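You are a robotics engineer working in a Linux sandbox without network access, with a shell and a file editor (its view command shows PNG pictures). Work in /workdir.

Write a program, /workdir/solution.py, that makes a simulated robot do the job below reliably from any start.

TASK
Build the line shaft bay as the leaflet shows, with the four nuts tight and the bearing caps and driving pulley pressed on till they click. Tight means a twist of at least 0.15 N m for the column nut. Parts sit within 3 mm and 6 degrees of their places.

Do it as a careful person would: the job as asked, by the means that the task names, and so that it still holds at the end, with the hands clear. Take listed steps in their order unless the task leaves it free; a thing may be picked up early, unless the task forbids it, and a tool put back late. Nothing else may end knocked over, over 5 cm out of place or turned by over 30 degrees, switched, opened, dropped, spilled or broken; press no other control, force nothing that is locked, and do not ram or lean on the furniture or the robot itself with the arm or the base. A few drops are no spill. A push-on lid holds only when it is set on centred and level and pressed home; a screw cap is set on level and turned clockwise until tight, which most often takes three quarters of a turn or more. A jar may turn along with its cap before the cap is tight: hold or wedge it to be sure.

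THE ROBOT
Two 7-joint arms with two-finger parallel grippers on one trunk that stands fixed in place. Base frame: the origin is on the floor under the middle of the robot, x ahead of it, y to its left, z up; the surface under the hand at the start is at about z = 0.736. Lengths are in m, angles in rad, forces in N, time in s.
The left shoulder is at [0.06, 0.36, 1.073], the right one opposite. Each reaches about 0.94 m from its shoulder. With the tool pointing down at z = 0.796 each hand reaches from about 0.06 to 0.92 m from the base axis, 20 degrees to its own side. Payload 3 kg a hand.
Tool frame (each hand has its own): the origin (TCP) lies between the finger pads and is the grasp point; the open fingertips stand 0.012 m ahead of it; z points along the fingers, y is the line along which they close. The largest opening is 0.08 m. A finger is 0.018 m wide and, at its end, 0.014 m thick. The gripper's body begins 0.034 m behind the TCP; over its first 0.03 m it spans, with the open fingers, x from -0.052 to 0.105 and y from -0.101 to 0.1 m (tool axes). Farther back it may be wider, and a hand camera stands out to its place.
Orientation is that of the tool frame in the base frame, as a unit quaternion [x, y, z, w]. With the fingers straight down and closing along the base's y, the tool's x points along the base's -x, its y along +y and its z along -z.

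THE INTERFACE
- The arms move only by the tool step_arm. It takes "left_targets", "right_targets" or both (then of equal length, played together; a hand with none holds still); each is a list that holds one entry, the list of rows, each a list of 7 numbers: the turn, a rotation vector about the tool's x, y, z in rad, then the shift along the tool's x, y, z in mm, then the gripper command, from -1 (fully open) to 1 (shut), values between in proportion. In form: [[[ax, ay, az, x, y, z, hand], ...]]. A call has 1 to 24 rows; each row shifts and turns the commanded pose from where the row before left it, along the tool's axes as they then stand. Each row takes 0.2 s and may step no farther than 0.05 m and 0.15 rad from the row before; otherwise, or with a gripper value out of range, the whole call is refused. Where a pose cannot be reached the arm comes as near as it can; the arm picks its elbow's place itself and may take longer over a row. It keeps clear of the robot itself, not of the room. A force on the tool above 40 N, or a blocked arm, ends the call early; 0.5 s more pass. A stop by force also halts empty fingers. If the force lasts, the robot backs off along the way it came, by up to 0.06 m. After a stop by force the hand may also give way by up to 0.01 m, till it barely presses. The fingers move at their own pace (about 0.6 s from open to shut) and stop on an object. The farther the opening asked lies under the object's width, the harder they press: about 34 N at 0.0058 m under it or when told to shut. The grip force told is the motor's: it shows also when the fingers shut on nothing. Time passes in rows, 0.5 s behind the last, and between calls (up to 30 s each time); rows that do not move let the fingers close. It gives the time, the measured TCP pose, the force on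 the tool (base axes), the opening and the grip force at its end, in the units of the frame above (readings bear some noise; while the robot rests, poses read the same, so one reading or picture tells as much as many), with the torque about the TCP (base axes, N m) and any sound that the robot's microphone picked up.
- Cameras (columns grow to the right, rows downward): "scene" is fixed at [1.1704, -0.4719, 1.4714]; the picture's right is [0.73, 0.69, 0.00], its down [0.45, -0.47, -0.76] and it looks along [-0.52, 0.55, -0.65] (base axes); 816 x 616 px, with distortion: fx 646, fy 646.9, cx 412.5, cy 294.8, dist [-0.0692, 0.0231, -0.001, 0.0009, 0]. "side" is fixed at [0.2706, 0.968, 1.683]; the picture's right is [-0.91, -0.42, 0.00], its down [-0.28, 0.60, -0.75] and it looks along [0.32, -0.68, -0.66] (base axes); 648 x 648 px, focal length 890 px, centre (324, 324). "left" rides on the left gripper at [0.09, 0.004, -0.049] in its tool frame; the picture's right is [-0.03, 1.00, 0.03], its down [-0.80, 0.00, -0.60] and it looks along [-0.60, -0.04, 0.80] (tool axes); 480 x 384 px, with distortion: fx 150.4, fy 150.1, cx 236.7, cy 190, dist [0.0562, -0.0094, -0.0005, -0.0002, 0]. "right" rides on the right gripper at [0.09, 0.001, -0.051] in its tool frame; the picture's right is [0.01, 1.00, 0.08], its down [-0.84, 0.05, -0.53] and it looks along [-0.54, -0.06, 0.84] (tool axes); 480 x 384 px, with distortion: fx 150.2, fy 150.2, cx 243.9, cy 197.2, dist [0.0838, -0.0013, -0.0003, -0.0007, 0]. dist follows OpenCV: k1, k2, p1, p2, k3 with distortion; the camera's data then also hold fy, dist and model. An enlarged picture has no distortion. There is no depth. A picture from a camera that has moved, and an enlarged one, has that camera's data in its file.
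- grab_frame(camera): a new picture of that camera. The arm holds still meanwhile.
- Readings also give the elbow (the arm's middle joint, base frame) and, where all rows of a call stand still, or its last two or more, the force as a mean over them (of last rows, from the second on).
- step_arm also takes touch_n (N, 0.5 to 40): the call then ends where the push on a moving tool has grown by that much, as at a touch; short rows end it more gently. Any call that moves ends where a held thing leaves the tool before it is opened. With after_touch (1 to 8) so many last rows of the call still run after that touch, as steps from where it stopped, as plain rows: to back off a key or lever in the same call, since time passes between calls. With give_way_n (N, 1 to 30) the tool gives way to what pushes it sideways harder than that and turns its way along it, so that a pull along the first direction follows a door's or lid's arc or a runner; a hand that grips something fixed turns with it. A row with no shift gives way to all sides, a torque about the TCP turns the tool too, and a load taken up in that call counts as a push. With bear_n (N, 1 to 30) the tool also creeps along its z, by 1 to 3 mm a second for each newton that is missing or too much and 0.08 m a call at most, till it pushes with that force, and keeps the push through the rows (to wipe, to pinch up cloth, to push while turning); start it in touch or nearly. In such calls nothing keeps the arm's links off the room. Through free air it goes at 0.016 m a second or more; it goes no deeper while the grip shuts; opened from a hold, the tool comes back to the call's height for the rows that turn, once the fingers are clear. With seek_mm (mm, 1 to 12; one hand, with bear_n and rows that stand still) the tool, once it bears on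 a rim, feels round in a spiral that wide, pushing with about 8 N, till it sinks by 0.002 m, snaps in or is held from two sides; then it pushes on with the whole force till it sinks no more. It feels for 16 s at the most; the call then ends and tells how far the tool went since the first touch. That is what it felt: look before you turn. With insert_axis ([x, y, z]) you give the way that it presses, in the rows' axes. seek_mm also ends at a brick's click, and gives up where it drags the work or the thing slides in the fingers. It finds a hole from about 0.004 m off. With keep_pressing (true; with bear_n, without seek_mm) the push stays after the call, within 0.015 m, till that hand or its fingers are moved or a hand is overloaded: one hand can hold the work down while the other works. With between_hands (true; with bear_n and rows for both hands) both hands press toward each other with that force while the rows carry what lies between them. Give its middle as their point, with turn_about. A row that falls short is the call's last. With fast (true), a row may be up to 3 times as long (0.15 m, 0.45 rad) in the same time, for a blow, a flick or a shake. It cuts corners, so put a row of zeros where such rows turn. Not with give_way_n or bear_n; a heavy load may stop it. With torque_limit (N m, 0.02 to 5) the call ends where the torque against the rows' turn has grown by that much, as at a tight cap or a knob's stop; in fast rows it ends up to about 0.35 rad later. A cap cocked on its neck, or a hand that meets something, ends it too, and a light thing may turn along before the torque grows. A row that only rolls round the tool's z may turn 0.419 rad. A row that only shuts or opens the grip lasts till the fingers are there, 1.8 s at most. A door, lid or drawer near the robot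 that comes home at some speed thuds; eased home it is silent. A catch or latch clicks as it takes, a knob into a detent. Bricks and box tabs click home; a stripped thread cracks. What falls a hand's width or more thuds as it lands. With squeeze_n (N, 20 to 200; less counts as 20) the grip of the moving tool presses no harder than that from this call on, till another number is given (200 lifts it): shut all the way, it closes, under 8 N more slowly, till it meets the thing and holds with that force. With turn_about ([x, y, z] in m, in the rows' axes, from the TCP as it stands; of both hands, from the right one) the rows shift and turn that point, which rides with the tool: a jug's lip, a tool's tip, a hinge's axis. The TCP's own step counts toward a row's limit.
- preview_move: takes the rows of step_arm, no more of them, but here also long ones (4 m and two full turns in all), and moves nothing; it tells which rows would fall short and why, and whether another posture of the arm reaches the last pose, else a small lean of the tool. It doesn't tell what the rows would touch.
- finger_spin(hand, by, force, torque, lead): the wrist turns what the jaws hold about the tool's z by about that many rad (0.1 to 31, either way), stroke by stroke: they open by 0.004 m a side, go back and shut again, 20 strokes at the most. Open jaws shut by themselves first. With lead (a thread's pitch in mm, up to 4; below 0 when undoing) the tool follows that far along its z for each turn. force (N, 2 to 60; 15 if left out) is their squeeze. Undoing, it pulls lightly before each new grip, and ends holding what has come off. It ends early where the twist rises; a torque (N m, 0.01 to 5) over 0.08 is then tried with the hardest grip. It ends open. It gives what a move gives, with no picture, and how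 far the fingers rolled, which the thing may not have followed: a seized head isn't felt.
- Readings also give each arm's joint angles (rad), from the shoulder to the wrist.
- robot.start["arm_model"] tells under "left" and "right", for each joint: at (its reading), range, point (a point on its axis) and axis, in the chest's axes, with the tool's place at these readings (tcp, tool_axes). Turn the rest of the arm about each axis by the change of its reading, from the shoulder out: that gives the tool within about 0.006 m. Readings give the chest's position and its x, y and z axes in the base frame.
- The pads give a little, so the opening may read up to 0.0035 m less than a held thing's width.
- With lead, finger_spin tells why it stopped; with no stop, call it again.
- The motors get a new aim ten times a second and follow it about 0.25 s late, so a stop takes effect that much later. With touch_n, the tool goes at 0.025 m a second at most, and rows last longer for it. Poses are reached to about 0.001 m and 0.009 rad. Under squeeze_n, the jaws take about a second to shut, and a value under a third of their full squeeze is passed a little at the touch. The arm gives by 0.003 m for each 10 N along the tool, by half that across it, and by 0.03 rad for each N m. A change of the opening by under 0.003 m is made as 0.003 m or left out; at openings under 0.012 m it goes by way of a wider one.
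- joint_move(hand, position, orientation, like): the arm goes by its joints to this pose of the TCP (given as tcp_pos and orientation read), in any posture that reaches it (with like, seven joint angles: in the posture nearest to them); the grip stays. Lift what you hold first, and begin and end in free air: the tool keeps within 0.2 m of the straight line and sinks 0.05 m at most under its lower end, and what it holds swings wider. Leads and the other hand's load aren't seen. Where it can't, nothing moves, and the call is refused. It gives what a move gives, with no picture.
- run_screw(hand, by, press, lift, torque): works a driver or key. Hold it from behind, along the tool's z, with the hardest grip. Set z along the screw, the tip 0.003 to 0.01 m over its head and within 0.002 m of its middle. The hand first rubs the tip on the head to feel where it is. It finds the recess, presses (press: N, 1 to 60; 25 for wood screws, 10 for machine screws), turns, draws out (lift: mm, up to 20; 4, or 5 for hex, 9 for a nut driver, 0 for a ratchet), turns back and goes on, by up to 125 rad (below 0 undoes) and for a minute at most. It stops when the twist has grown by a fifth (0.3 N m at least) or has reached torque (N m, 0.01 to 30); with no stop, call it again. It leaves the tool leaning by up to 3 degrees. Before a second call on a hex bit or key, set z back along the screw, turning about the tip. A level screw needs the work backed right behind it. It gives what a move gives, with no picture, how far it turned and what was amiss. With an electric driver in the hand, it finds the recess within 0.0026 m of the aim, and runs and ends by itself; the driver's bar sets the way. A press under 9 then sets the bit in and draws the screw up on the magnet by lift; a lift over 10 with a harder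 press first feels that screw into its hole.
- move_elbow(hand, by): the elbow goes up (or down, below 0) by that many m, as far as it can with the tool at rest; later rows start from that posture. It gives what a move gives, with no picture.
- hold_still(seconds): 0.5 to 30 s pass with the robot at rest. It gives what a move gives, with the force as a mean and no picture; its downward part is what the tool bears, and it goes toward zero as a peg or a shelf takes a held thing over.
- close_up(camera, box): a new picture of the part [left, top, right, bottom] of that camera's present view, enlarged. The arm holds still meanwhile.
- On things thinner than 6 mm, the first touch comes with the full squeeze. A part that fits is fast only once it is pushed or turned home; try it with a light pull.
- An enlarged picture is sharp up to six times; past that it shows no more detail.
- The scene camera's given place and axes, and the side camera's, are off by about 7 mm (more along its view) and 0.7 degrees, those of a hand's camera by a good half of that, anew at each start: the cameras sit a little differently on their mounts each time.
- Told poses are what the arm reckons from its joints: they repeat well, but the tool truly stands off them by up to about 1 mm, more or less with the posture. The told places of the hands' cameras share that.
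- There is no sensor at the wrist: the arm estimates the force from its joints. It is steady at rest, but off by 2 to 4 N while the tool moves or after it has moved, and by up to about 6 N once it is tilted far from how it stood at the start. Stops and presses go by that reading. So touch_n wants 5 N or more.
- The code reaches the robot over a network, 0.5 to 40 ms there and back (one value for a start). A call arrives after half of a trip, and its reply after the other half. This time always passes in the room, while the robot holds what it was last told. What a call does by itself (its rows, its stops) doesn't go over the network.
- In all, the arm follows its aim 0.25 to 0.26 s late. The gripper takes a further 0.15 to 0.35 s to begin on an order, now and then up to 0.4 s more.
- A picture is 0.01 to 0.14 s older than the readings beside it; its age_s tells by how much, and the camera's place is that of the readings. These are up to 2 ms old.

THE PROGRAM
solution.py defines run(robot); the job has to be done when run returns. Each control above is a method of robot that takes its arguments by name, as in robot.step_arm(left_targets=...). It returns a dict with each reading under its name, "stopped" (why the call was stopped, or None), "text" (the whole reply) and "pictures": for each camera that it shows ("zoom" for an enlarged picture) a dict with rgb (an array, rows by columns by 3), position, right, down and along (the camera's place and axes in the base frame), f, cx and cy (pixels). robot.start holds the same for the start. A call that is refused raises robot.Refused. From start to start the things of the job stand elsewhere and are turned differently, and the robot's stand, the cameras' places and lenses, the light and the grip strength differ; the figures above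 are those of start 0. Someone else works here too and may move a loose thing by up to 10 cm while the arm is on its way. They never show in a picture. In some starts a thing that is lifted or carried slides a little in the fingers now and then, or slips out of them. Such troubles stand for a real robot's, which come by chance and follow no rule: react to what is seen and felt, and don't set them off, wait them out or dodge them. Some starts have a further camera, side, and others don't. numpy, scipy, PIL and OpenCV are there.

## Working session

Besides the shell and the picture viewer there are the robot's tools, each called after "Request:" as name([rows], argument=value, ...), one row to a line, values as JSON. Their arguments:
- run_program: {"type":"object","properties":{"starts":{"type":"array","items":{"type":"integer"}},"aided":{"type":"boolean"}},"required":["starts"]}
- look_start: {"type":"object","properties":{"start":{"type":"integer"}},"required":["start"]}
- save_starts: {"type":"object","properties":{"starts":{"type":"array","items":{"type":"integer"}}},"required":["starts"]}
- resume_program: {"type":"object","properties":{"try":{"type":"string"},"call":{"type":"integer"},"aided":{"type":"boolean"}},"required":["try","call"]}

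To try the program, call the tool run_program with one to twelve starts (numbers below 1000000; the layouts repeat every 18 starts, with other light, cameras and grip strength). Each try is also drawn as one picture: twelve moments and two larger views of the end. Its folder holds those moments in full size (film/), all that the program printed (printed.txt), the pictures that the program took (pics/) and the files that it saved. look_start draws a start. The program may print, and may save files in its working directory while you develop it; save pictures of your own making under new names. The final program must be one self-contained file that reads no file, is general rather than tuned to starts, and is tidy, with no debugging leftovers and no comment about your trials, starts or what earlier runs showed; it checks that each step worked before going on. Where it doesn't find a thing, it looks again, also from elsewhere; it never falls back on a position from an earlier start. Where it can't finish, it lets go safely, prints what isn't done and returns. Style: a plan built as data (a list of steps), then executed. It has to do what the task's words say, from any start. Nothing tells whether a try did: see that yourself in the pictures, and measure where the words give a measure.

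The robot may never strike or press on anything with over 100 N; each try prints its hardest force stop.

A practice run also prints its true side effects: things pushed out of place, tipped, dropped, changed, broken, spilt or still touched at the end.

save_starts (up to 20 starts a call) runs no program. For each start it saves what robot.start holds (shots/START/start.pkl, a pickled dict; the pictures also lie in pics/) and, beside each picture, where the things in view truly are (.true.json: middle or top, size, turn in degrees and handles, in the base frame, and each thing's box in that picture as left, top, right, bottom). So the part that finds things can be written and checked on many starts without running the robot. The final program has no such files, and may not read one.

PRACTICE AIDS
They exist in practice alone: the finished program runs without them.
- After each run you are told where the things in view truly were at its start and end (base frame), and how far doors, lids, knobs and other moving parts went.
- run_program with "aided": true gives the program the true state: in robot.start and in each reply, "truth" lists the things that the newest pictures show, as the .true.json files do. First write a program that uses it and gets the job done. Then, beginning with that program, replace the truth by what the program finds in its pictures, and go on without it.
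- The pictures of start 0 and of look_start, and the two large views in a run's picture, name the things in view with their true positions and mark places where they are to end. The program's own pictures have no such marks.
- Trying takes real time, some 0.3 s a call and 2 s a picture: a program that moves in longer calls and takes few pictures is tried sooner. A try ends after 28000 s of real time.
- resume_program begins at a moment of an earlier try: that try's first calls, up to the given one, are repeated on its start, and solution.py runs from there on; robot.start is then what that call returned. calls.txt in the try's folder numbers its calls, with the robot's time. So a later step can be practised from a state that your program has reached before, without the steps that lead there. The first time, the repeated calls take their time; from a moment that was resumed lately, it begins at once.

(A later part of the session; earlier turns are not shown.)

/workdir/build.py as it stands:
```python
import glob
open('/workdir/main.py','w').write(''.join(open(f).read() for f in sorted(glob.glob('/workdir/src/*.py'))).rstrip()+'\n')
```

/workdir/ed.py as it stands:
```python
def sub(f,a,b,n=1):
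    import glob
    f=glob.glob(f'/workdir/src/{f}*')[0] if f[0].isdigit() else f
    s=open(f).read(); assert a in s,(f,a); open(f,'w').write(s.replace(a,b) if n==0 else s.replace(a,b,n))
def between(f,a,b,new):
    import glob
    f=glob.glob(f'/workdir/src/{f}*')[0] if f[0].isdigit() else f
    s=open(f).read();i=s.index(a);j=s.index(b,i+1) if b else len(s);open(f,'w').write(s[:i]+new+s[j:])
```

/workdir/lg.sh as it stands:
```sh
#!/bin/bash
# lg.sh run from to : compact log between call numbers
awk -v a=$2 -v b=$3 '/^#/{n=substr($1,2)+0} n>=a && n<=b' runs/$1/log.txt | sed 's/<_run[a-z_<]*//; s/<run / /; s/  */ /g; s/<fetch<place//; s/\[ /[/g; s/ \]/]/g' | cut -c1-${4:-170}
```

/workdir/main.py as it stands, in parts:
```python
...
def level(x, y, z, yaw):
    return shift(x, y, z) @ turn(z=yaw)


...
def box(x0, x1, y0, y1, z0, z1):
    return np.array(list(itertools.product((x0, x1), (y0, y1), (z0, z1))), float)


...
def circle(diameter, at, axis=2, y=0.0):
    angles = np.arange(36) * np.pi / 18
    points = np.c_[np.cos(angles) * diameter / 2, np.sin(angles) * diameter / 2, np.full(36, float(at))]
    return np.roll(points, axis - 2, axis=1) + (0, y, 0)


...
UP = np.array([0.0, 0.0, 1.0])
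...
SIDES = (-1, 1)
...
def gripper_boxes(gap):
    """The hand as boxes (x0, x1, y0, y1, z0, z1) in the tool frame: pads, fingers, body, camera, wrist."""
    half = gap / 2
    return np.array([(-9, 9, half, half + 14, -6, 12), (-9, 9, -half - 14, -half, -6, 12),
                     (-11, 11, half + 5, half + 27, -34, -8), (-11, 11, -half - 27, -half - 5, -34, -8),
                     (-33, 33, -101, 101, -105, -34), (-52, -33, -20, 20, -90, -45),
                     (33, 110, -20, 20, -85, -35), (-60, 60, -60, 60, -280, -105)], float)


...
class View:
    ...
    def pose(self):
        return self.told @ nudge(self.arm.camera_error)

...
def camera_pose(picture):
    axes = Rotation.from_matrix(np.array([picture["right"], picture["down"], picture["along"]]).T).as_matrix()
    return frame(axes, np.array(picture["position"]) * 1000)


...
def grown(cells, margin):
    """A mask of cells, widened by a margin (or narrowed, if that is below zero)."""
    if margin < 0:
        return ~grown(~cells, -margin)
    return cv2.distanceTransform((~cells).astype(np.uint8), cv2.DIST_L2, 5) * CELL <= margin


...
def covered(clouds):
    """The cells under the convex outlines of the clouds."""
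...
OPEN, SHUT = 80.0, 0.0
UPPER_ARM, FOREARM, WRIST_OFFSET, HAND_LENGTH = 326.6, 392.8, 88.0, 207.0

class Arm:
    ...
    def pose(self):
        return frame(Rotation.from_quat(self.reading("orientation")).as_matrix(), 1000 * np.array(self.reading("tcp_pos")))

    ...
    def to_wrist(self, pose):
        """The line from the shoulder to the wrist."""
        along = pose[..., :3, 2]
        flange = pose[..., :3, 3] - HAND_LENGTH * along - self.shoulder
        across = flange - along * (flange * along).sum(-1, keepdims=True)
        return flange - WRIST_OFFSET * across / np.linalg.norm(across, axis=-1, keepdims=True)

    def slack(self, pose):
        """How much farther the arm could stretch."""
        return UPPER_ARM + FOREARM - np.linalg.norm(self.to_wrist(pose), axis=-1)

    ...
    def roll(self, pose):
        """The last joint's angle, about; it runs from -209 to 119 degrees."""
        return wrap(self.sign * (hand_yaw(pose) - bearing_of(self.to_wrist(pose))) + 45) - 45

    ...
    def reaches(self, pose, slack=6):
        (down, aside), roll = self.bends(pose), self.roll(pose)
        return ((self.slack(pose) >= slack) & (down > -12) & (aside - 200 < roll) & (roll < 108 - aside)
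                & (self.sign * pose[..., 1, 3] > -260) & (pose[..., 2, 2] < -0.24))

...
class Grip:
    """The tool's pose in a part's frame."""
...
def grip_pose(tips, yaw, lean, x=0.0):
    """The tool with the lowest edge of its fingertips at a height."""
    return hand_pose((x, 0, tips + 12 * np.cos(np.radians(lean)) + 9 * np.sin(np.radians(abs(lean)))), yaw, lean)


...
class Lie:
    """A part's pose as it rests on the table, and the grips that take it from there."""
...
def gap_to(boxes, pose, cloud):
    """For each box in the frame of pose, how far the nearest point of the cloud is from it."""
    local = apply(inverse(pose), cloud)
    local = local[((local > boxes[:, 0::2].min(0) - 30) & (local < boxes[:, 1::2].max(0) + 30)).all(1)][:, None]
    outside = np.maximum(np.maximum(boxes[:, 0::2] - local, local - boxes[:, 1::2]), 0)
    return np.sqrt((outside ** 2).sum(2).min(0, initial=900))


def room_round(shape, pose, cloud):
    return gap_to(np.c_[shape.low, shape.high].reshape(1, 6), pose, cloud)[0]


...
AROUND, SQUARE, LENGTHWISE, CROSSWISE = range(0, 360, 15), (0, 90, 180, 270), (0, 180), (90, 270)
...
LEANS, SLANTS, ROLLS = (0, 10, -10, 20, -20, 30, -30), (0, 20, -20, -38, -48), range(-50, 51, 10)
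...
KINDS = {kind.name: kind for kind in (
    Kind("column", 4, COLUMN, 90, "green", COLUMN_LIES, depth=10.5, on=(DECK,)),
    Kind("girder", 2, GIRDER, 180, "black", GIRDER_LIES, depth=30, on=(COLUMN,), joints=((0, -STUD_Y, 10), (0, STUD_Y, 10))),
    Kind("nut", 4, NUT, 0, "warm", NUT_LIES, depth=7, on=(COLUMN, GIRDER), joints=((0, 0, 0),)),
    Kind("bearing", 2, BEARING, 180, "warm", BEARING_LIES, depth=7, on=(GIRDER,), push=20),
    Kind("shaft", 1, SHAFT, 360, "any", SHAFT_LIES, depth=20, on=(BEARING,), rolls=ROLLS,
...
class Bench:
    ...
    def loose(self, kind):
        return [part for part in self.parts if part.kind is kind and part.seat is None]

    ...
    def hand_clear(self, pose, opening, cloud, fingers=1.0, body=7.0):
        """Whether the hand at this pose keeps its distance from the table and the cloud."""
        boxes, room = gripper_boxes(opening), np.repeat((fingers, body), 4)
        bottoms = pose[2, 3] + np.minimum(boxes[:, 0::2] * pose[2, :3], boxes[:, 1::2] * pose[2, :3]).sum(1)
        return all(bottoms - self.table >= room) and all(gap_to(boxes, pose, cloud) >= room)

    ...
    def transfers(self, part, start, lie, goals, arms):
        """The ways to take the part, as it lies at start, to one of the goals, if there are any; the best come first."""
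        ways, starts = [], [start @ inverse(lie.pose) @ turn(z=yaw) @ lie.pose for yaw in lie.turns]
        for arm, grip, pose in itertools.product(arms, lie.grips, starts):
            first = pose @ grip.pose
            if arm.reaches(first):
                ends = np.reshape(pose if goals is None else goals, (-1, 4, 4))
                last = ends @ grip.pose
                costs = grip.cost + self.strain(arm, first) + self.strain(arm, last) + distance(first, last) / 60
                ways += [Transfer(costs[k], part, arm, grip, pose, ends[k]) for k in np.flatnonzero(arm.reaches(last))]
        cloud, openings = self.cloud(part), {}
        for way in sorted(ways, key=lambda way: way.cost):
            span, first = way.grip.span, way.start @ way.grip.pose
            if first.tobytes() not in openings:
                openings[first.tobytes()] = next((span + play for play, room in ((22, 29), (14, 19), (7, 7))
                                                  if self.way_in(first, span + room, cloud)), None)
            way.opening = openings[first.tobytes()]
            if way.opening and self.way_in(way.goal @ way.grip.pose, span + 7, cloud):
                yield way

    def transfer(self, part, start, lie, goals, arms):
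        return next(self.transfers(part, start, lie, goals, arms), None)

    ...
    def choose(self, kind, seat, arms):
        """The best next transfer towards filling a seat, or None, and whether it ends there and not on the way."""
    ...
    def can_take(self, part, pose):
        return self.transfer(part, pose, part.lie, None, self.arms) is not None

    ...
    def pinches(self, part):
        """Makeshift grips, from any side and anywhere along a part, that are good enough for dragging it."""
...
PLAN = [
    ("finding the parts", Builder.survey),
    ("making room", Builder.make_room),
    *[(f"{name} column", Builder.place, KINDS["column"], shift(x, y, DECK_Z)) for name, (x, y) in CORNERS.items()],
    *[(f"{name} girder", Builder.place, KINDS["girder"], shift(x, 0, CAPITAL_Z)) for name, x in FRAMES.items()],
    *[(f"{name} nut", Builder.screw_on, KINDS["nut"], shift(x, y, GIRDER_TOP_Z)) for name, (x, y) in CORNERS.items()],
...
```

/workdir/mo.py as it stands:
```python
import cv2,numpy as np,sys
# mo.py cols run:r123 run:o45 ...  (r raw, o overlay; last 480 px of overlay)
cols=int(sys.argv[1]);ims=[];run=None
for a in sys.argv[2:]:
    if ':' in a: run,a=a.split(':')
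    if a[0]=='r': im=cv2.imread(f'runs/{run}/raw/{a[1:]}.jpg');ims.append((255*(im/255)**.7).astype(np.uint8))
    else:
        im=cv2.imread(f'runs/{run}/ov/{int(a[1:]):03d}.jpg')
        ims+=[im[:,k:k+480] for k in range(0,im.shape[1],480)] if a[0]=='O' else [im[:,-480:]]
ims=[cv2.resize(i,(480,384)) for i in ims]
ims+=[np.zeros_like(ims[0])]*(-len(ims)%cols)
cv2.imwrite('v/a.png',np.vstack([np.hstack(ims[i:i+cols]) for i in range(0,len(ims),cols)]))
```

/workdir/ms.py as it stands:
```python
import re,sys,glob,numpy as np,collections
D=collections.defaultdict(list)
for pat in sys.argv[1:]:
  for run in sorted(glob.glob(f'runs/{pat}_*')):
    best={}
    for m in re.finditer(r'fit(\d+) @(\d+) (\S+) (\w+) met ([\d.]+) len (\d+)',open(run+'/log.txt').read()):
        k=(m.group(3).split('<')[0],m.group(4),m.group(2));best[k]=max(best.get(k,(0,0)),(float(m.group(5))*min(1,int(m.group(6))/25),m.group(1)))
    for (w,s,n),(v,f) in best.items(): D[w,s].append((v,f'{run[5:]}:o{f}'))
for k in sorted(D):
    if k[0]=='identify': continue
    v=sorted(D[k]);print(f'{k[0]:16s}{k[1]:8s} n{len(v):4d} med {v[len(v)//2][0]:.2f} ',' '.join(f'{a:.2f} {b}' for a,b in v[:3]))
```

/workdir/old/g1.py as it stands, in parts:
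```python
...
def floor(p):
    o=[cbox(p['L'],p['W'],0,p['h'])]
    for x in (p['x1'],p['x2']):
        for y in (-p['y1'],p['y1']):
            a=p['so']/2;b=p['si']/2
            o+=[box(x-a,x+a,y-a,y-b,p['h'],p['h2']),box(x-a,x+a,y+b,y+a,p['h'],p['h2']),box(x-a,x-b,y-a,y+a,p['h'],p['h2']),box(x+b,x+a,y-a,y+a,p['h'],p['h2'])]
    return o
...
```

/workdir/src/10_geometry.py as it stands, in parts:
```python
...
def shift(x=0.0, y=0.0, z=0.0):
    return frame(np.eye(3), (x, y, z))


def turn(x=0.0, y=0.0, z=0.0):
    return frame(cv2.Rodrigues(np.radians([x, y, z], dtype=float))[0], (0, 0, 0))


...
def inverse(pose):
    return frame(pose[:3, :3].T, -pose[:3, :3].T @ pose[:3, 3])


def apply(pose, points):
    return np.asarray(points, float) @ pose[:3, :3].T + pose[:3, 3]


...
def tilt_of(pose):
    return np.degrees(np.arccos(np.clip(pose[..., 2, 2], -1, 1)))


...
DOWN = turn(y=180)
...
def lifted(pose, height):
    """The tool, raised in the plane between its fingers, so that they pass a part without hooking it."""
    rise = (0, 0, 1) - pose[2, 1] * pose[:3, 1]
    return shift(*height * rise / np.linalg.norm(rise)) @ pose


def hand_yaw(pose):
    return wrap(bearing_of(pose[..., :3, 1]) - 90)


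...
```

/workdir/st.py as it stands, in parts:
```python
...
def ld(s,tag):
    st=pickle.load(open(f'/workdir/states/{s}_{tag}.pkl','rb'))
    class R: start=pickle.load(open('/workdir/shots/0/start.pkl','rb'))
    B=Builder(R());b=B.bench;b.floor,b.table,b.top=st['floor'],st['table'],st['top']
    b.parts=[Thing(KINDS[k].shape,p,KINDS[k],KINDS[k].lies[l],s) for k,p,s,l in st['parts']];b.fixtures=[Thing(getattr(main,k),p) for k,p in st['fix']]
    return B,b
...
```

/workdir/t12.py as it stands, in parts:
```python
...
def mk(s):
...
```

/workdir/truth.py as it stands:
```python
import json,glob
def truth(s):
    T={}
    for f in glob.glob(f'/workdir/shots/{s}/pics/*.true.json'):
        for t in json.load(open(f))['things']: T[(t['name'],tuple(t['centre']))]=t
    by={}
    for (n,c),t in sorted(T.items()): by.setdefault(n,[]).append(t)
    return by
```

View /workdir/v/a.png

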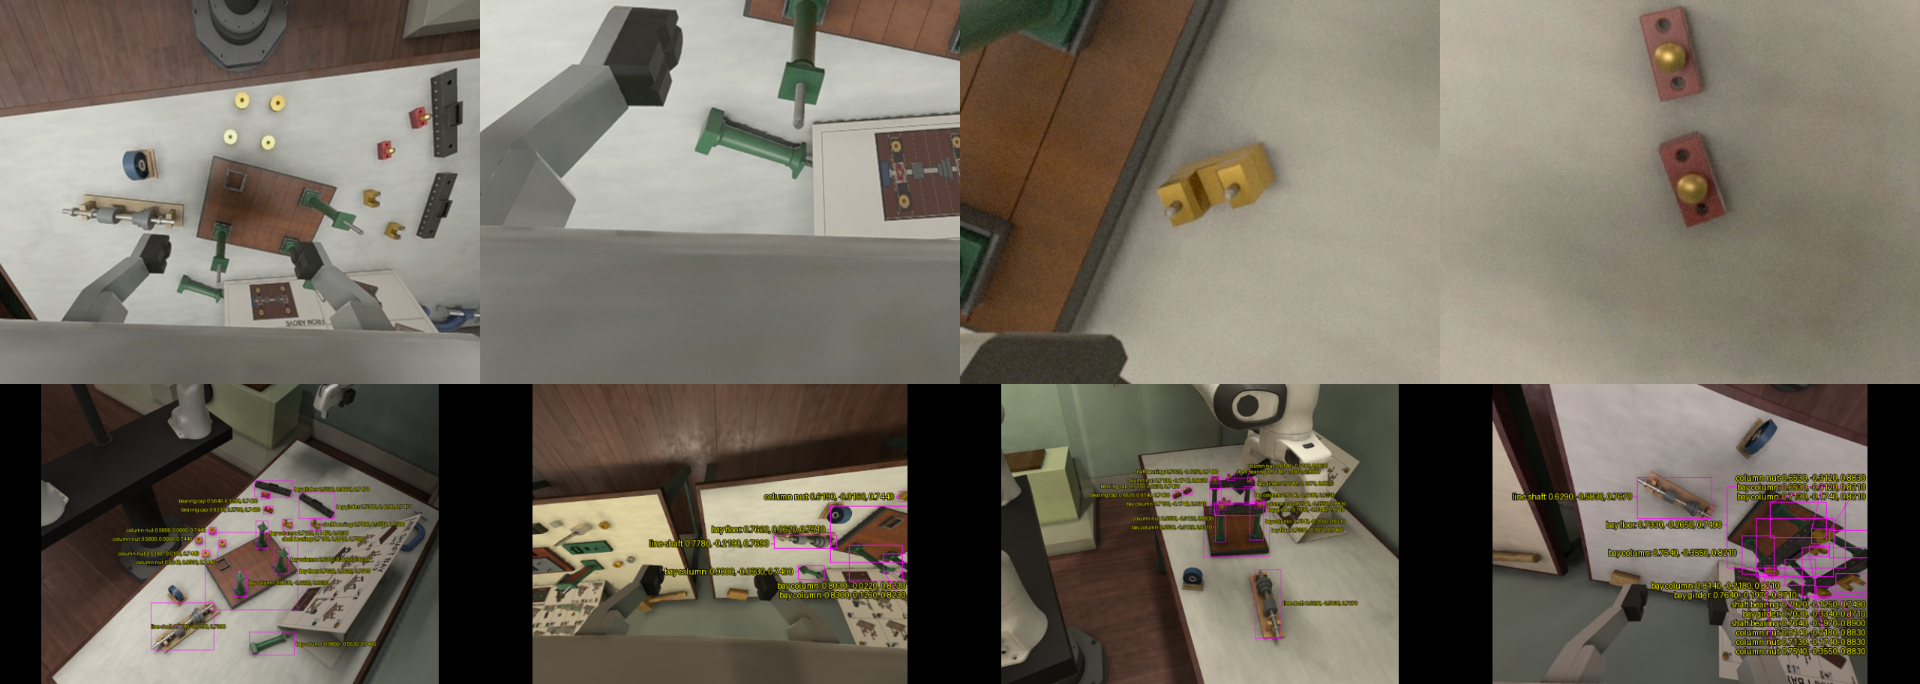

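```bash
cd /workdir && cat > t32.py <<'E'
from st import *
import collections
B,b=ld(61,13);K=KINDS['bearing'];p=b.loose(K)[0];print(p.pose[:3,3],apply(inverse(b.floor),p.middle),b.table)
cloud=b.cloud(p);P=list(b.pinches(p));print(len(P))
for a in b.arms:
    R=[]
    for g in P+p.lie.grips:
        T=p.pose@g.pose
        if a.reaches(T):
            poses=[lifted(T,u) for u in(0,15,35)];poses+=[shift(z=u)@poses[-1] for u in(25,65,115)]
            gp=np.min([gap_to(gripper_boxes(g.span+7),q,cloud) for q in poses],0)
            R.append((min(gp[:4].min()+6,gp[4:].min()),round(hand_yaw(T)),round(tilt_of(T@DOWN)),round(g.width),round(a.roll(T)),round(a.slack(T)),gp))
    R.sort(key=lambda r:-r[0]);print(a.side,len(R))
    for r in R[:6]: print(*r[1:])
print(len(list(b.transfers(p,p.pose,Lie(p.pose,P),None,b.arms))))
off=~grown(b.top,8)
for L in (40,70,100,140):
    print(L,''.join('o' if (off&covered([p.cloud+s])).any() else 'x' if min(room_round(p.shape,shift(*k*s)@p.pose,cloud) for k in np.linspace(.15,1,8))<=0 else 'Y' if b.can_take(p,shift(*s)@p.pose) else '.' for s in (turn(z=y)[:3,0]*L for y in AROUND)))
E
python3 t32.py; cat src/10_geometry.py | sed -n 1,110p
```

```text
[ 791.4 -124.7  734.3] [-151.7   -3.4   14.6] 734.2630802679261
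648
left 15
135 40 28 -192 9 [ 0.  30.   2.7 30.   0.  30.  23.6 16.7]
135 40 28 -192 12 [ 0.  30.   0.  30.   0.  30.  25.5 18.4]
135 50 27 -191 10 [ 0.  30.   4.6 30.   0.  29.7 28.2 22. ]
150 40 32 -176 9 [ 0.  30.   2.6 30.   0.  16.6 30.   7.4]
150 40 32 -176 6 [ 0.  30.   6.4 30.   0.  18.3 30.   7.4]
150 40 33 -176 13 [ 0.  30.   0.7 30.   0.  15.9 30.   8.1]
right 323
105 40 18 -78 7 [ 2.3 21.4 14.  30.   1.1 30.   1.4 30. ]
0 0 36 18 30 [30.   0.  30.   8.4  0.  30.  11.3  0. ]
0 0 36 18 36 [30.   0.  30.   8.4  0.  30.  11.3  0. ]
0 0 36 18 24 [30.   0.  30.   8.4  0.  30.  11.3  0. ]
0 10 36 19 60 [30.   0.  30.   7.8  0.  30.  11.3  0. ]
0 10 36 19 65 [30.   0.  30.   6.8  0.  30.  11.3  0. ]
0
40 .....YYYYYY.xxxxxxxxxx..
70 ...YYYYYYYYxxxxxxxxxxx..
100 ...YYYYYYYYxxxxxxxxxxx..
140 .....YYYYYYxxxxxxxxxxx.x
"""Build the line shaft bay as its leaflet shows.

The hand cameras are calibrated against the finger pads and the bay floor. Every part is then found by
fitting a model of its edges to enlarged pictures: on the table, in the fingers and in its place.
PLAN, at the end of the file, lists the steps. Lengths are in mm and angles in degrees throughout.
"""
import contextlib
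import copy
import itertools
from dataclasses import dataclass, replace

import cv2
import numpy as np
from scipy.spatial import ConvexHull
from scipy.spatial.transform import Rotation


class Trouble(Exception):
    """A move or a step did not come out as it should."""


# ---------------------------------------------------------------- poses (4 x 4 matrices)

def frame(axes, origin):
    pose = np.eye(4)
    pose[:3, :3], pose[:3, 3] = axes, origin
    return pose


def shift(x=0.0, y=0.0, z=0.0):
    return frame(np.eye(3), (x, y, z))


def turn(x=0.0, y=0.0, z=0.0):
    return frame(cv2.Rodrigues(np.radians([x, y, z], dtype=float))[0], (0, 0, 0))


def nudge(six):
    """A shift (the first three numbers) and a turn (the last three) in one pose."""
    return shift(*six[:3]) @ turn(*six[3:6])


def level(x, y, z, yaw):
    return shift(x, y, z) @ turn(z=yaw)


def spun(pose, yaw, point):
    """The pose, turned about the vertical through a point."""
    return level(*point, yaw) @ shift(*-point) @ pose


def inverse(pose):
    return frame(pose[:3, :3].T, -pose[:3, :3].T @ pose[:3, 3])


def apply(pose, points):
    return np.asarray(points, float) @ pose[:3, :3].T + pose[:3, 3]


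def wrap(angle, period=360.0):
    return (angle + period / 2) % period - period / 2


def bearing_of(vector):
    return np.degrees(np.arctan2(vector[..., 1], vector[..., 0]))


def tilt_of(pose):
    return np.degrees(np.arccos(np.clip(pose[..., 2, 2], -1, 1)))


def turn_between(a, b):
    """The rotation vector that turns pose a into pose b, in a's axes."""
    return Rotation.from_matrix(a[:3, :3].T @ b[:3, :3]).as_rotvec(degrees=True)


def distance(a, b):
    return np.linalg.norm((a - b)[..., :3, 3], axis=-1)


def angle_between(a, b):
    return np.linalg.norm(turn_between(a, b))


def blend(a, b, share):
    axes = a[:3, :3] @ turn(*turn_between(a, b) * share)[:3, :3]
    return frame(axes, a[:3, 3] + (b[:3, 3] - a[:3, 3]) * share)


DOWN = turn(y=180)


def hand_pose(point, yaw, lean=0.0):
    """The tool at a point. At yaw 0 its camera is on the robot's side; lean tips the fingers away from it."""
    return level(*point, yaw) @ DOWN @ turn(y=-lean)


def lifted(pose, height):
    """The tool, raised in the plane between its fingers, so that they pass a part without hooking it."""
    rise = (0, 0, 1) - pose[2, 1] * pose[:3, 1]
    return shift(*height * rise / np.linalg.norm(rise)) @ pose


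def hand_yaw(pose):
    return wrap(bearing_of(pose[..., :3, 1]) - 90)


# ---------------------------------------------------------------- shapes

def box(x0, x1, y0, y1, z0, z1):
```

```bash
cd /workdir && cat > t33.py <<'E'
from st import *
from t12 import mk
ims=[]
for s,cam in ((0,'scene'),(0,'side'),(42,'side'),(42,'scene')):
    B=mk(s);st=B.rig.robot.start
    if cam not in st['pictures']: continue
    pc=st['pictures'][cam];K=np.array([[pc['f'],0,pc['cx']],[0,pc.get('fy',pc['f']),pc['cy']],[0,0,1.]]);T=inverse(camera_pose(pc))
    im=cv2.undistort(pc['rgb'],K,np.array(pc.get('dist',np.zeros(5)),float))
    def pr(P): q=apply(T,P);return (q[...,:2]/q[...,2:]*pc['f']+K[:2,2]).round().astype(int),q[...,2]
    for a in B.arms:
        line=a.to_wrist(a.pose);w=a.shoulder+line;side=np.cross(a.pose[:3,2],line);side/=np.linalg.norm(side)
        for t,back in ((0,0),(75,0),(60,100)):
            c,z=pr(w+t*side-back*line/np.linalg.norm(line));cv2.circle(im,tuple(map(int,c)),int(50*pc['f']/z),(255,0,0) if t else (255,255,0),1)
        for bx in ((-47,47,-47,47,-290,-105),(-33,33,-101,101,-160,-34)):
            cv2.polylines(im,[cv2.convexHull(pr(apply(a.pose,box(*bx)))[0].astype(np.int32))],True,(0,255,0),1)
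    ims.append(cv2.resize(im,(int(im.shape[1]*560/im.shape[0]),560)))
cv2.imwrite('v/a.png',np.hstack(ims[:3])[...,::-1])
E
python3 t33.py
```

```text
(no output)
```

View /workdir/v/a.png

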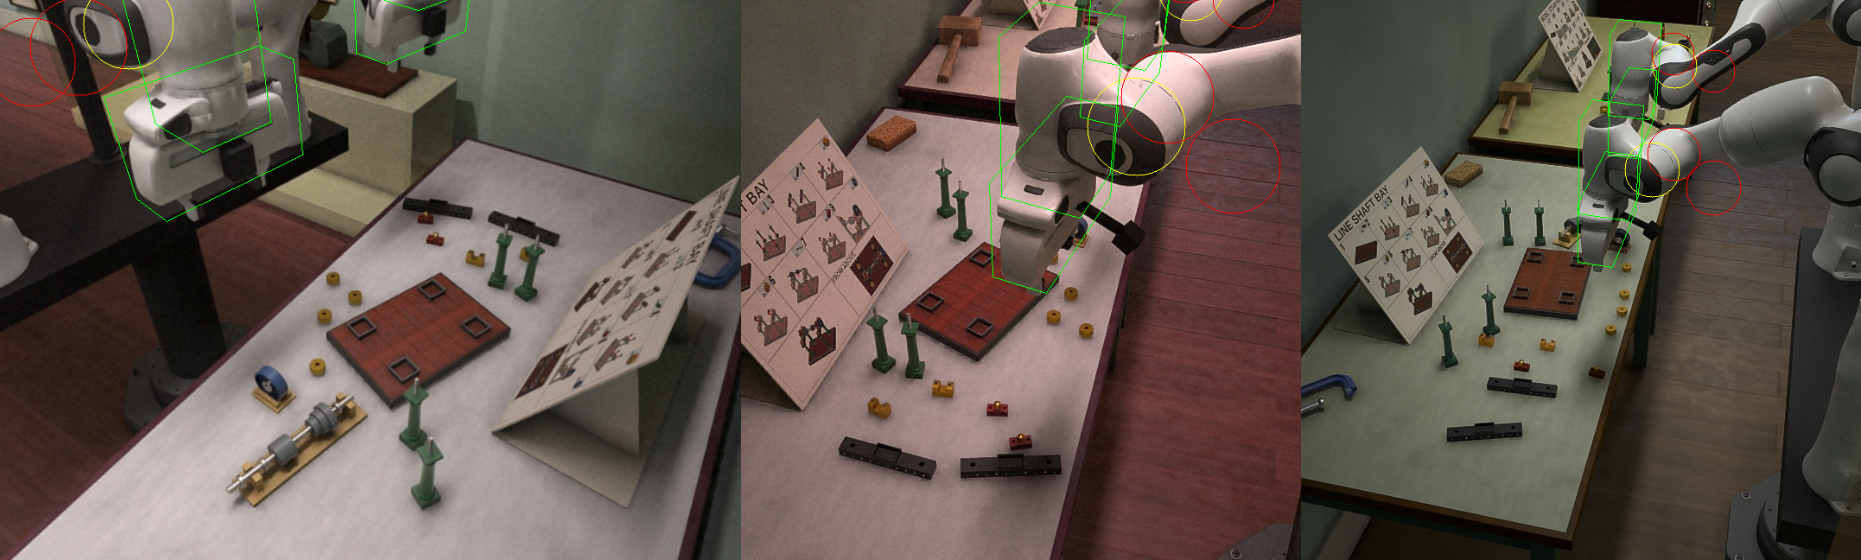

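```bash
cd /workdir && grep -n "hand_clear\|way_in\|passes(" main.py | cut -c1-170
```

```text
1055:    def hand_clear(self, pose, opening, cloud, fingers=1.0, body=7.0):
1061:    def way_in(self, pose, opening, cloud):
1065:        return all(self.hand_clear(pose, opening, cloud) for pose in poses)
1067:    def passes(self, arm, pose, cloud):
1069:        if not self.hand_clear(pose, arm.gap, cloud, 12, 15):
1073:        return self.hand_clear(pose, OPEN, cloud, 12, 15)
1078:            return arm.reaches(pose, -15) and self.passes(arm, arm.drawn_in(pose), cloud)
1106:                                                  if self.way_in(first, span + room, cloud)), None)
1108:            if way.opening and self.way_in(way.goal @ way.grip.pose, span + 7, cloud):
1156:                if all(arm.reaches(pose) and self.hand_clear(pose, OPEN, cloud, 5, 12) for pose in poses):
1157:                    if self.way_in(poses[-1], OPEN, cloud):
1253:                if all(way.arm.reaches(pose) and self.hand_clear(pose, way.opening, cloud)
1262:            if self.way_in(pose, opening, cloud):
1273:                                               and self.hand_clear(seat @ pose, opening, cloud)):
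1301:            if all(self.passes(arm, pose, cloud) for pose in across):
```

```bash
cd /workdir && cp v/t12a.txt v/t12a0.txt && cp v/t12b.txt v/t12b0.txt && cat > e_.py <<'E'
from ed import *
sub('20','''(-33, 33, -101, 101, -105, -34)''','''(-33, 33, -101, 101, -160, -34)''')
sub('20','''(-60, 60, -60, 60, -280, -105)''','''(-47, 47, -47, 47, -290, -105)''')
sub('40','''    def slack(self, pose):''','''    def wrist_axis(self, pose):
        """Points along the wrist's hinge, whose housing stands out to the arm's inner side."""
        line = self.to_wrist(pose)
        inward = self.sign * np.cross(pose[:3, 2], line)
        return self.shoulder + line + np.outer((0, 40, 80), inward / np.linalg.norm(inward))

    def slack(self, pose):''')
sub('40','UPPER_ARM, FOREARM, WRIST_OFFSET, HAND_LENGTH = 326.6, 392.8, 88.0, 207.0','UPPER_ARM, FOREARM, WRIST_OFFSET, WRIST_RADIUS, HAND_LENGTH = 326.6, 392.8, 88.0, 50.0, 207.0')
between('50','    def hand_clear','    def passes','''    def hand_clear(self, arm, pose, opening, cloud, fingers=1.0, body=7.0):
        """Whether the hand and the wrist at this pose keep their distance from the table and the cloud."""
        boxes, room, wrist = gripper_boxes(opening), np.repeat((fingers, body), 4), arm.wrist_axis(pose)
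        bottoms = pose[2, 3] + np.minimum(boxes[:, 0::2] * pose[2, :3], boxes[:, 1::2] * pose[2, :3]).sum(1)
        underside = wrist[:, 2].min() - WRIST_RADIUS - body
        return (all(bottoms - self.table >= room) and all(gap_to(boxes, pose, cloud) >= room) and underside > self.table
                and (cdist(wrist, cloud[cloud[:, 2] > underside]) > WRIST_RADIUS + body).all())

    def way_in(self, arm, pose, opening, cloud):
        """Whether the open hand can come down to this pose."""
        poses = [lifted(pose, up) for up in (0, 15, 35)]
        poses += [shift(z=up) @ poses[-1] for up in (25, 65, 115)]
        return all(self.hand_clear(arm, pose, opening, cloud) for pose in poses)

''')
sub('10','from scipy.spatial import ConvexHull\n','from scipy.spatial import ConvexHull\nfrom scipy.spatial.distance import cdist\n')
sub('50','self.hand_clear(pose, way.opening','self.hand_clear(way.arm, pose, way.opening')
sub('50','self.hand_clear(pose,','self.hand_clear(arm, pose,',0)
sub('50','self.hand_clear(seat @','self.hand_clear(arm, seat @')
sub('50','self.way_in(poses[-1]','self.way_in(arm, poses[-1]')
sub('50','self.way_in(pose,','self.way_in(arm, pose,')
between('50','            span, first = way.grip.span','    def transfer(self','''            arm, span, first = way.arm, way.grip.span, way.start @ way.grip.pose
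            key = arm, first.tobytes()
            if key not in openings:
                openings[key] = next((span + play for play, room in ((22, 29), (14, 19), (7, 7))
                                      if self.way_in(arm, first, span + room, cloud)), None)
            way.opening = openings[key]
            if way.opening and self.way_in(arm, way.goal @ way.grip.pose, span + 7, cloud):
                yield way

''')
E
python3 e_.py && python3 build.py && cat > t12.sh <<'E'
python3 t12.py 0 1 2 3 4 5 6 7 8 > v/t12a.txt & python3 t12.py 9 10 11 12 13 14 15 16 17 > v/t12b.txt; wait
python3 - <<'P'
import difflib
for f in 'ab':
    for o,n in zip(open(f'v/t12{f}0.txt'),open(f'v/t12{f}.txt')):
        o,n=o.split()[:-1],n.split()[:-1]
        d=[f"{' '.join(o[a:b])} => {' '.join(n[c:e])}" for t,a,b,c,e in difflib.SequenceMatcher(None,o,n).get_opcodes() if t!='equal']
        if d: print(o[0],' | '.join(d))
P
E
sh t12.sh; cat > t32.py <<'E'
from st import *
B,b=ld(61,13);K=KINDS['bearing'];p=b.loose(K)[0]
for _ in range(4):
    t0=time.time();w,d=b.choose(K,PLAN[13][3],b.arms)
    if not w: print('none');break
    print(w.arm.side,round(w.cost),d,w.dragged,w.goal[:3,3],w.grip.width,round(tilt_of(w.start@w.grip.pose@DOWN)),round(time.time()-t0));p.pose=w.goal
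    if d: break
E
python3 t32.py
```

```text
1 n:r8 => n:r6
2 n:l5 => n:l4 | n:l6 => n:l4
4 n:r41 => n:r42 | n:l4 => n:l3 | n:r15 => n:r14
5 n:r15 => n:r14 | n:r14 => n:r4
7 n:r14 => n:r5
8 n:r15 => n:l4
9 n:r15 => n:r14 | c:r45 => c:r35
10 b:l17 => b:l8
11 b:l7 >:l17 b:r11 => b:l4 b:r28
14 n:l4 => n:r4 | n:r5 => n:r4
15 n:r15 => n:r14 | n:r6 => n:r5 | n:l3 => n:l4 | c:r44 => c:r34
16 n:l4 => n:l3
17 n:r6 => n:r5 | n:r14 => n:r4
none
```

```bash
cd /workdir && cat > t32b.py <<'E'
from st import *
B,b=ld(61,13);K=KINDS['bearing'];p=b.loose(K)[0]
cloud=b.cloud(p);P=list(b.pinches(p));a=b.arms[1]
for g in P[::3]:
    T=p.pose@g.pose
    if -95<hand_yaw(T)<-40 and tilt_of(T@DOWN)<15:
        poses=[lifted(T,u) for u in(0,15,35)];poses+=[shift(z=u)@poses[-1] for u in(25,65,115)]
        gp=np.min([gap_to(gripper_boxes(g.span+7),q,cloud) for q in poses],0)
        print(a.reaches(T),round(hand_yaw(T)),round(tilt_of(T@DOWN)),round(g.width),round(a.roll(T)),round(a.slack(T)),gp,round(cdist(a.wrist_axis(T),cloud).min()))
print(len(list(b.transfers(p,p.pose,Lie(p.pose,P),None,b.arms))))
E
python3 t32b.py; sed -n '/^def box/,$p' src/10_geometry.py | sed -n 1,200p | grep -n "cloud" ; grep -n "^FLOOR\|^DECK\|^BUILT" -A1 src/20_shapes.py
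```

```text
True -90 0 25 108 30 [25.3  7.  28.3  9.7  0.   9.3 30.   3.4] 71
False -90 10 25 110 19 [23.6  5.8 30.  13.1  5.4 17.3 30.  20.4] 85
False -90 10 25 106 39 [25.8  7.3 27.   8.5  0.   0.  30.   0. ] 65
True -75 0 18 93 30 [27.8  3.5 30.   8.5  0.  11.8 30.   0. ] 71
True -75 10 18 95 27 [26.4  2.3 30.  11.3  0.  18.6 30.  13.7] 81
True -75 10 18 90 31 [28.2  4.2 30.   7.8  0.   1.  30.   0. ] 68
True -60 0 20 78 30 [30.   0.2 30.   8.4  0.  18.  30.   0. ] 71
True -60 10 21 80 36 [30.   0.  30.   9.4  0.  23.  30.  10.3] 77
True -60 10 21 75 22 [30.   1.1 30.   7.8  0.   9.4 30.   0. ] 67
True -45 0 28 63 30 [30.   0.  30.   8.4  0.  27.3 30.   4.3] 71
True -45 10 28 65 44 [30.   0.  30.   7.8  0.  30.  30.  10.6] 73
True -45 10 28 61 14 [30.   0.  30.   7.8  0.  22.  30.   0. ] 68
0
53:        self.cloud = points[np.unique((points / (2 * step)).round(), axis=0, return_index=True)[1]]
7:DECK_Z, CAPITAL_Z, GIRDER_TOP_Z, SHAFT_Z, CHEEK_Z = 20.0, 124.6, 141.0, 157.6, 163.5
8-SHAFT_X, PULLEY_X = 12.7, 96.0
--
21:FLOOR = Shape([slab(249.4, 175.4, 0, 19.2)], step=3)
22:DECK = Shape(WALLS, [(rectangle(239.2, 167.8, 19.5), UP)], step=2, creases=False)
23-COLUMN = Shape([slab(27.9, 27.9, 0, 13.6), turned((24, 13), (24, 16.6), (16, 20.5)), turned((16.9, 15), (14.8, 101)),
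--
45:BUILT_BAY = Shape([slab(184, 156, 20, 165), box(-97, 122, -22, 22, 145, 190)], step=4)
46-LEAFLET_LEAN = turn(x=60)
```

```bash
cd /workdir && cat > t34.py <<'E'
"""which places round the built frames allow any pinch? variants"""
from st import *
import collections,os
rng=np.random.default_rng(int(sys.argv[1]));T0=time.time();C=collections.defaultdict(collections.Counter)
def first(b,p,G): return b.transfer(p,p.pose,Lie(p.pose,G),None,b.arms)
while time.time()-T0<240:
    s=int(rng.choice([18,73,56,57,58,41,42+0*1,43,62,63,64,65,66,67,68,69,70,71]))
    if not os.path.exists(f'states/{s}_15.pkl'): continue
    k=int(rng.choice([12,15]));B,b=ld(s,k);K=PLAN[k][2];p=b.loose(K)[0];b.parts=[q for q in b.parts if q.seat is not None or q is p or q.lie.holder]
    side=rng.choice(['L','L','F','R']);d=rng.uniform(8,70);u=rng.normal(0,50)
    q={'L':(-125-d,u,0),'R':(125+d,u,0),'F':(u*1.5,-88-d,0)}[side];p.pose=b.floor@level(*q,rng.uniform(0,360));cloud=b.cloud(p)
    if room_round(p.shape,p.pose,cloud)<1: continue
    P=list(b.pinches(p))
    if b.can_take(p,p.pose): r='take'
    elif first(b,p,P): r='pinch'
    else:
        r='X'
        if first(b,p,[Grip(shift(z=5)@g.pose@turn(x=a),g.width,g.span+4,0) for g in P for a in(-18,18)]): r+='+roll'
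        ok=False
        for a,g in itertools.product(b.arms,P):
            T=p.pose@g.pose
            if a.reaches(T) and b.hand_clear(a,T,g.span+7,cloud):
                v=np.cross(T[:3,1],UP)
                for sg in SIDES:
                    if all(a.reaches(shift(*sg*v*L)@T) and b.hand_clear(a,shift(*sg*v*L)@T,g.span+7,cloud) for L in range(10,80,10)) and b.way_in(a,shift(*sg*v*70)@T,g.span+7,cloud): ok=True
                if ok: break
        r+='+side'*ok
    C[str(side)+'nf'[d>35]][r]+=1
for k in sorted(C): print(k,dict(C[k]))
E
python3 t34.py 1 > v/a.txt & python3 t34.py 2; wait; cat v/a.txt
```

```text
Ff {'take': 53, 'pinch': 3}
Fn {'X+roll': 1, 'take': 12, 'pinch': 7, 'X+roll+side': 2}
Lf {'take': 97, 'X': 6, 'pinch': 9, 'X+side': 2, 'X+roll': 1, 'X+roll+side': 1}
Ln {'X': 9, 'take': 31, 'pinch': 23, 'X+roll': 6}
Rf {'take': 26, 'X': 3, 'pinch': 9}
Rn {'pinch': 7, 'X+roll': 4, 'take': 5, 'X': 4, 'X+side': 1}
Ff {'take': 43, 'pinch': 7}
Fn {'take': 14, 'pinch': 14, 'X+roll+side': 1, 'X+roll': 1}
Lf {'take': 61, 'pinch': 24, 'X+roll+side': 6, 'X': 8, 'X+side': 2}
Ln {'take': 36, 'X': 5, 'pinch': 11, 'X+roll+side': 1, 'X+roll': 1}
Rf {'pinch': 15, 'take': 26, 'X': 4, 'X+roll': 1}
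Rn {'pinch': 15, 'X': 6, 'take': 12, 'X+roll': 1, 'X+side': 1}
```

```bash
cd /workdir && cat > e_.py <<'E'
from ed import *
between('50','        for offset, yaw, lean, aside in','            local = apply(inverse(pose), own)','''        for offset, yaw, lean, roll, aside in itertools.product(np.linspace(-length, length, 1 + int(length / 10)), AROUND,
                                                                LEANS + (-40, -50), (0, 18, -18), (0, 6, -6)):
            x, y, z = part.middle + offset * along
            pose = shift(x, y) @ grip_pose(max(z - 7, self.table + 2 + abs(roll) / 2), yaw, lean) @ turn(x=roll) @ shift(aside)
''')
between('50','            between = local[','    def drags','''            between = local[(abs(local[:, 0]) < 12) & (local[:, 2] < 14), 1]
            if len(between) > 5 and np.ptp(between) < OPEN - 22:
                pose, width = pose @ shift(y=(between.min() + between.max()) / 2), np.ptp(between)
                if gap_to(gripper_boxes(0)[4:], pose, own).min() > 5:
                    yield Grip(inverse(part.pose) @ pose, width, width, 2 * width + abs(offset) / 5 + 3 * (abs(aside) + abs(roll)))

''')
E
python3 e_.py && python3 build.py && python3 t32.py; ./lg.sh 041_start71 955 1015 175 | grep -E "arrive<slide|slide_on<press|squeeze<slide|sight_held<slide.*PULLEY|SHAFT met|!!|TAKE" | awk '!s[$2 $3]++' | cut -c1-150; grep -B1 -A1 "limit at 40" runs/041_start64/log.txt | sed 's/  */ /g' | cut -c1-130
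```

```text
none
#959 t1320 step r sight_end<slide_on<press_on p[646.6 -307.3 935.4] F[1.3 -0.3 0.8] M-0.05 g52.8/29 
 fit299 @961 locate<sight_end<slide_on SHAFT met 0.71 len 162 x [-0.53 -1.07 -0.07 0. 0. 0.]
 fit301 @968 locate<sight_end<touch_end SHAFT met 0.83 len 123 x [0.53 -0.39 -1.11 0. 0. 0.]
 fit303 @971 sight_held<slide_on<press_on PULLEY met 0.23 len 212 x [-0.34 -0.09 -0.18 0.01 -0.13 -0.05]
#972 t1337 step r slide_on<press_on p[717. -305.1 900.2] F[0.2 0.3 -0.1] M-0.09 g52.8/28 
#973 t1338 step r arrive<slide_on<press_on p[716.9 -300.6 899.6] F[0.5 -2.1 0.4] M-0.07 g52.8/29 
#974 t1340 step r slide_on<press_on {'touch_n': 7} p[717.8 -290.3 898.9] F[2.4 -1.5 0.5] M-0.01 g52.8/29 stopped in row 6 (right hand): the force on t
#976 t1341 step l squeeze<slide_on<press_on p[717.4 -65.2 902.7] F[1.6 2.1 2.4] M0.01 g0.0/22 R p[717.5 -290.7 899.3] F[2.8 -4.8 -0.2] g52.8
#977 t1342 step l squeeze<slide_on<press_on p[717.4 -65.4 902.7] F[1.8 3.3 2.6] M0.02 g0.0/23 R p[717.5 -290.9 899.3] F[2.8 -5.4 -0.2] g52.8
#979 t1343 step l squeeze<slide_on<press_on p[717.4 -65.7 902.8] F[0.8 6.3 3.3] M0.01 g0.0/23 R p[717.5 -291.1 899.2] F[3.3 -8.6 -0.2] g52.8
#980 t1344 step l squeeze<slide_on<press_on p[718.3 -65.8 902.4] F[-0.2 9.4 3.8] M-0.05 g0.0/22 R p[717.5 -291.3 899.1] F[3.1 -10.9 0.] g52.8
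#981 t1345 step l squeeze<slide_on<press_on p[718.2 -65.9 902.4] F[0. 11. 3.] M-0.05 g0.0/23 R p[717.7 -291.2 899.] F[2.6 -12.5 -0.2] g52.8
#983 t1346 step l squeeze<slide_on<press_on p[717.4 -65.4 902.8] F[1.5 0.4 1.7] M0.08 g0.0/23 R p[717.6 -290.8 899.2] F[3.2 -2.5 -1.2] g52.8
#984 t1347 step l squeeze<slide_on<press_on p[717.4 -65.4 902.8] F[1.5 -0.5 2.3] M0.08 g0.0/23 R p[717.5 -290.9 899.2] F[3.8 -0.7 -0.6] g52.8
#985 t1348 step r slide_on<press_on p[717.3 -302.2 900.6] F[4.4 5.5 -0.4] M-0.09 g52.8/28 
!! driving pulley: the pulley does not go onto the shaft
 TAKE pulley 1 right w52 cost7 [576. -432. 769.] yaw-0 tilt0 roll-8 bend[20. 0.] slack275 -> [717. -301. 900.] yaw90 tilt0 roll-85 bend[48. 0.] slack1
#916 t1389 step l lower<set_down<relay {'touch_n': 6} p[547.8 -0.2 754. ] F[0.6 0.2 3.9] M0.20 g32.5/41 
#917 t1390 step l release<set_down<relay p[547.1 0.9 752.4] F[2.1 0.7 2.3] M0.10 g39.4/0 stopped in row 1 (left hand): the force o
#918 t1392 step l release<set_down<relay p[547.5 1.3 797.6] F[1.6 0.4 0.5] M-0.17 g39.4/0 
```

```bash
cd /workdir && ./lg.sh 041_start71 935 953 150 | grep -v "hold r\|go<" | awk '!s[$2 $3]++' ; grep -h "pul0" runs/041_start71/log.txt | head; ./lg.sh 041_start64 900 917 150 | grep -v "hold \|go<" | awk '!s[$2 $3]++'
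```

```text
 fit292 @936 sight<reach<take PULLEY met 0.75 len 443 x [0.27 0.27 -0.23 0. 0. -0.31]
#937 t1291 step r arrive<reach<take p[716.6 -276.9 898.8] F[0. 0.4 -0.2] M-0.03 g73.8/0 
#938 t1293 step r grasp<take<turn_round p[716.7 -276.9 898.8] F[-0.1 0.8 0.2] M0.09 g50.7/28 
#939 t1294 step r grasp<take<turn_round p[715.9 -302.1 898.2] F[1. 0.4 0.6] M-0.11 g50.7/29 
 fit293 @941 sight_held<grasp<take PULLEY met 0.82 len 201 x [0.25 -0.2 -0.47 0.02 0.24 -0.1]
 fit294 @946 sight_held<lower<turn_round PULLEY met 0.91 len 202 x [-0.51 -0.03 0.28 -0. -0.04 -0.02]
#947 t1302 step r lower<turn_round<press_on p[575.7 -432. 773.4] F[0.8 0.2 1.] M-0.03 g50.7/29 
#948 t1304 step r lower<turn_round<press_on {'touch_n': 6} p[576.2 -431.8 767.] F[1.7 0.8 2.3] M-0.07 g50.7/29 stopped in row 4 (right hand): the forc
#949 t1305 step r turn_round<press_on p[576.2 -431.9 767.1] F[0.8 -0.2 2.2] M0.00 g54.9/0 
#950 t1309 step r turn_round<press_on p[576.2 -431.7 768.5] F[1. 0. 1.1] M-0.04 g79.8/0 
#951 t1310 step r grasp<turn_round<press_on p[576.2 -431.6 768.5] F[1. -0.1 1.2] M-0.03 g52.8/30 
#952 t1312 step r grasp<turn_round<press_on p[575.8 -431.9 793.1] F[-0.1 0.1 -0.1] M0.03 g52.8/29 
 fit295 @954 sight_held<grasp<turn_round PULLEY met 0.26 len 212 x [-0.28 0.01 -0.11 -0. -0.02 -0.02]
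   ID [ 604. -364.] pul0:0.69 ADDED
 fit294 @901 sight<reach<take CAP met 0.84 len 213 x [-0.02 -0.23 -0.7 0. 0. -0.37]
#902 t1374 step l reach<take<take p[756.3 141.9 787.2] F[-0.2 2.2 0.5] M-0.04 g54.6/0 
 fit296 @904 sight<reach<take CAP met 0.81 len 409 x [-0.18 0.09 0.32 0. 0. -0.06]
#905 t1377 step l arrive<reach<take p[756. 142.3 753.7] F[0.8 -0.6 1.6] M-0.03 g54.6/0 
#906 t1378 step l grasp<take<relay p[756.1 142.2 753.7] F[0.9 -0.2 1.6] M-0.05 g32.5/41 
#907 t1379 step l grasp<take<relay p[756.1 142.4 778.5] F[-1.3 0.7 -0.4] M0.02 g32.5/41 
 fit297 @909 sight_held<grasp<take CAP met 0.89 len 153 x [0.16 -0.04 0.44 -0.05 0.01 0.04]
 fit298 @914 sight_held<lower<set_down CAP met 0.89 len 153 x [-0.64 -0.07 -0.35 -0.07 0.47 0.04]
#915 t1388 step l lower<set_down<relay p[547.3 -0.1 758.6] F[1.6 0.4 0.5] M0.23 g32.5/40 
#916 t1389 step l lower<set_down<relay {'touch_n': 6} p[547.8 -0.2 754.] F[0.6 0.2 3.9] M0.20 g32.5/41 
#917 t1390 step l release<set_down<relay p[547.1 0.9 752.4] F[2.1 0.7 2.3] M0.10 g39.4/0 stopped in row 1 (left hand): the force on the tool passed it
```

```bash
cd /workdir && python3 mo.py 4 041_start71:o294 o295 o303 041_start64:o298; python3 ms.py 041 | cut -c1-200; grep -h "grasp<turn_round" runs/03[245]_*/log.txt runs/041_*/log.txt | grep -v sight | awk '{print $NF}' | cut -d/ -f1 | sort | uniq -c | tr '\n' ' '
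```

```text
calibrate       DECK     n  24 med 0.81  0.69 041_start67:o11 0.74 041_start61:o10 0.74 041_start70:o11
calibrate       PAD      n  24 med 0.99  0.95 041_start64:o2 0.96 041_start61:o2 0.97 041_start61:o5
find_floor      DECK     n  12 med 0.83  0.59 041_start61:o7 0.71 041_start69:o8 0.76 041_start73:o9
find_leaflet    LEAFLET  n  12 med 0.66  0.58 041_start61:o14 0.63 041_start72:o14 0.64 041_start62:o14
inspect         BEARING  n  21 med 0.84  0.73 041_start65:o261 0.75 041_start63:o238 0.75 041_start70:o330
inspect         CAP      n  20 med 0.90  0.75 041_start64:o307 0.78 041_start65:o318 0.82 041_start68:o266
inspect         COLUMN   n  47 med 0.63  0.47 041_start61:o72 0.53 041_start62:o94 0.54 041_start67:o108
inspect         GIRDER   n  22 med 0.76  0.63 041_start69:o134 0.67 041_start67:o147 0.68 041_start61:o153
inspect         NUT      n  44 med 0.86  0.73 041_start61:o271 0.78 041_start61:o231 0.78 041_start70:o256
inspect         SHAFT    n  10 med 0.73  0.60 041_start70:o356 0.67 041_start65:o291 0.69 041_start71:o249
locate          CAP      n  20 med 0.86  0.83 041_start63:o298 0.83 041_start69:o278 0.84 041_start63:o282
locate          NUT      n  88 med 0.87  0.71 041_start70:o320 0.75 041_start63:o201 0.75 041_start70:o300
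locate          PULLEY   n  20 med 0.83  0.68 041_start64:o336 0.68 041_start65:o348 0.69 041_start64:o321
locate          SHAFT    n  42 med 0.79  0.59 041_start64:o329 0.62 041_start69:o290 0.65 041_start64:o315
sight           BEARING  n  56 med 0.77  0.67 041_start67:o224 0.68 041_start61:o291 0.68 041_start69:o225
sight           CAP      n  52 med 0.84  0.76 041_start68:o238 0.77 041_start67:o270 0.77 041_start68:o251
sight           COLUMN   n 120 med 0.74  0.61 041_start69:o51 0.61 041_start69:o52 0.61 041_start69:o81
sight           GIRDER   n  69 med 0.71  0.37 041_start65:o134 0.58 041_start61:o156 0.60 041_start61:o144
sight           NUT      n  94 med 0.89  0.09 041_start68:o184 0.76 041_start73:o135 0.77 041_start68:o183
sight           PULLEY   n  42 med 0.71  0.59 041_start64:o313 0.60 041_start67:o302 0.62 041_start67:o301
sight           SHAFT    n  20 med 0.76  0.66 041_start70:o342 0.71 041_start70:o341 0.72 041_start67:o255
sight_floor     DECK     n 165 med 0.73  0.50 041_start67:o272 0.51 041_start65:o85 0.51 041_start67:o114
sight_held      BEARING  n  55 med 0.82  0.73 041_start64:o240 0.76 041_start67:o230 0.76 041_start68:o207
sight_held      CAP      n  52 med 0.88  0.76 041_start67:o287 0.80 041_start68:o254 0.81 041_start64:o301
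sight_held      COLUMN   n 111 med 0.73  0.60 041_start70:o213 0.61 041_start61:o131 0.62 041_start70:o149
sight_held      GIRDER   n  68 med 0.71  0.64 041_start61:o186 0.65 041_start61:o140 0.65 041_start65:o114
sight_held      NUT      n  92 med 0.90  0.76 041_start70:o247 0.78 041_start71:o194 0.79 041_start70:o303
sight_held      PULLEY   n  63 med 0.87  0.33 041_start71:o296 0.44 041_start71:o309 0.47 041_start71:o305
sight_held      SHAFT    n  20 med 0.69  0.60 041_start64:o270 0.61 041_start70:o345 0.61 041_start70:o351
sight_seat      BEARING  n  60 med 0.83  0.72 041_start70:o386 0.73 041_start62:o248 0.73 041_start63:o265
sight_seat      COLUMN   n  98 med 0.68  0.52 041_start61:o210 0.53 041_start61:o204 0.53 041_start63:o121
sight_seat      DECK     n  94 med 0.78  0.51 041_start62:o104 0.60 041_start64:o106 0.61 041_start63:o106
sight_seat      GIRDER   n  78 med 0.75  0.56 041_start73:o145 0.57 041_start61:o229 0.57 041_start61:o269
sight_seat      STUD     n  88 med 0.84  0.58 041_start61:o226 0.60 041_start70:o308 0.65 041_start73:o163
     14 g50.4      18 g50.5      16 g50.6       4 g50.7       6 g50.8       2 g51.0       2 g52.8 
```

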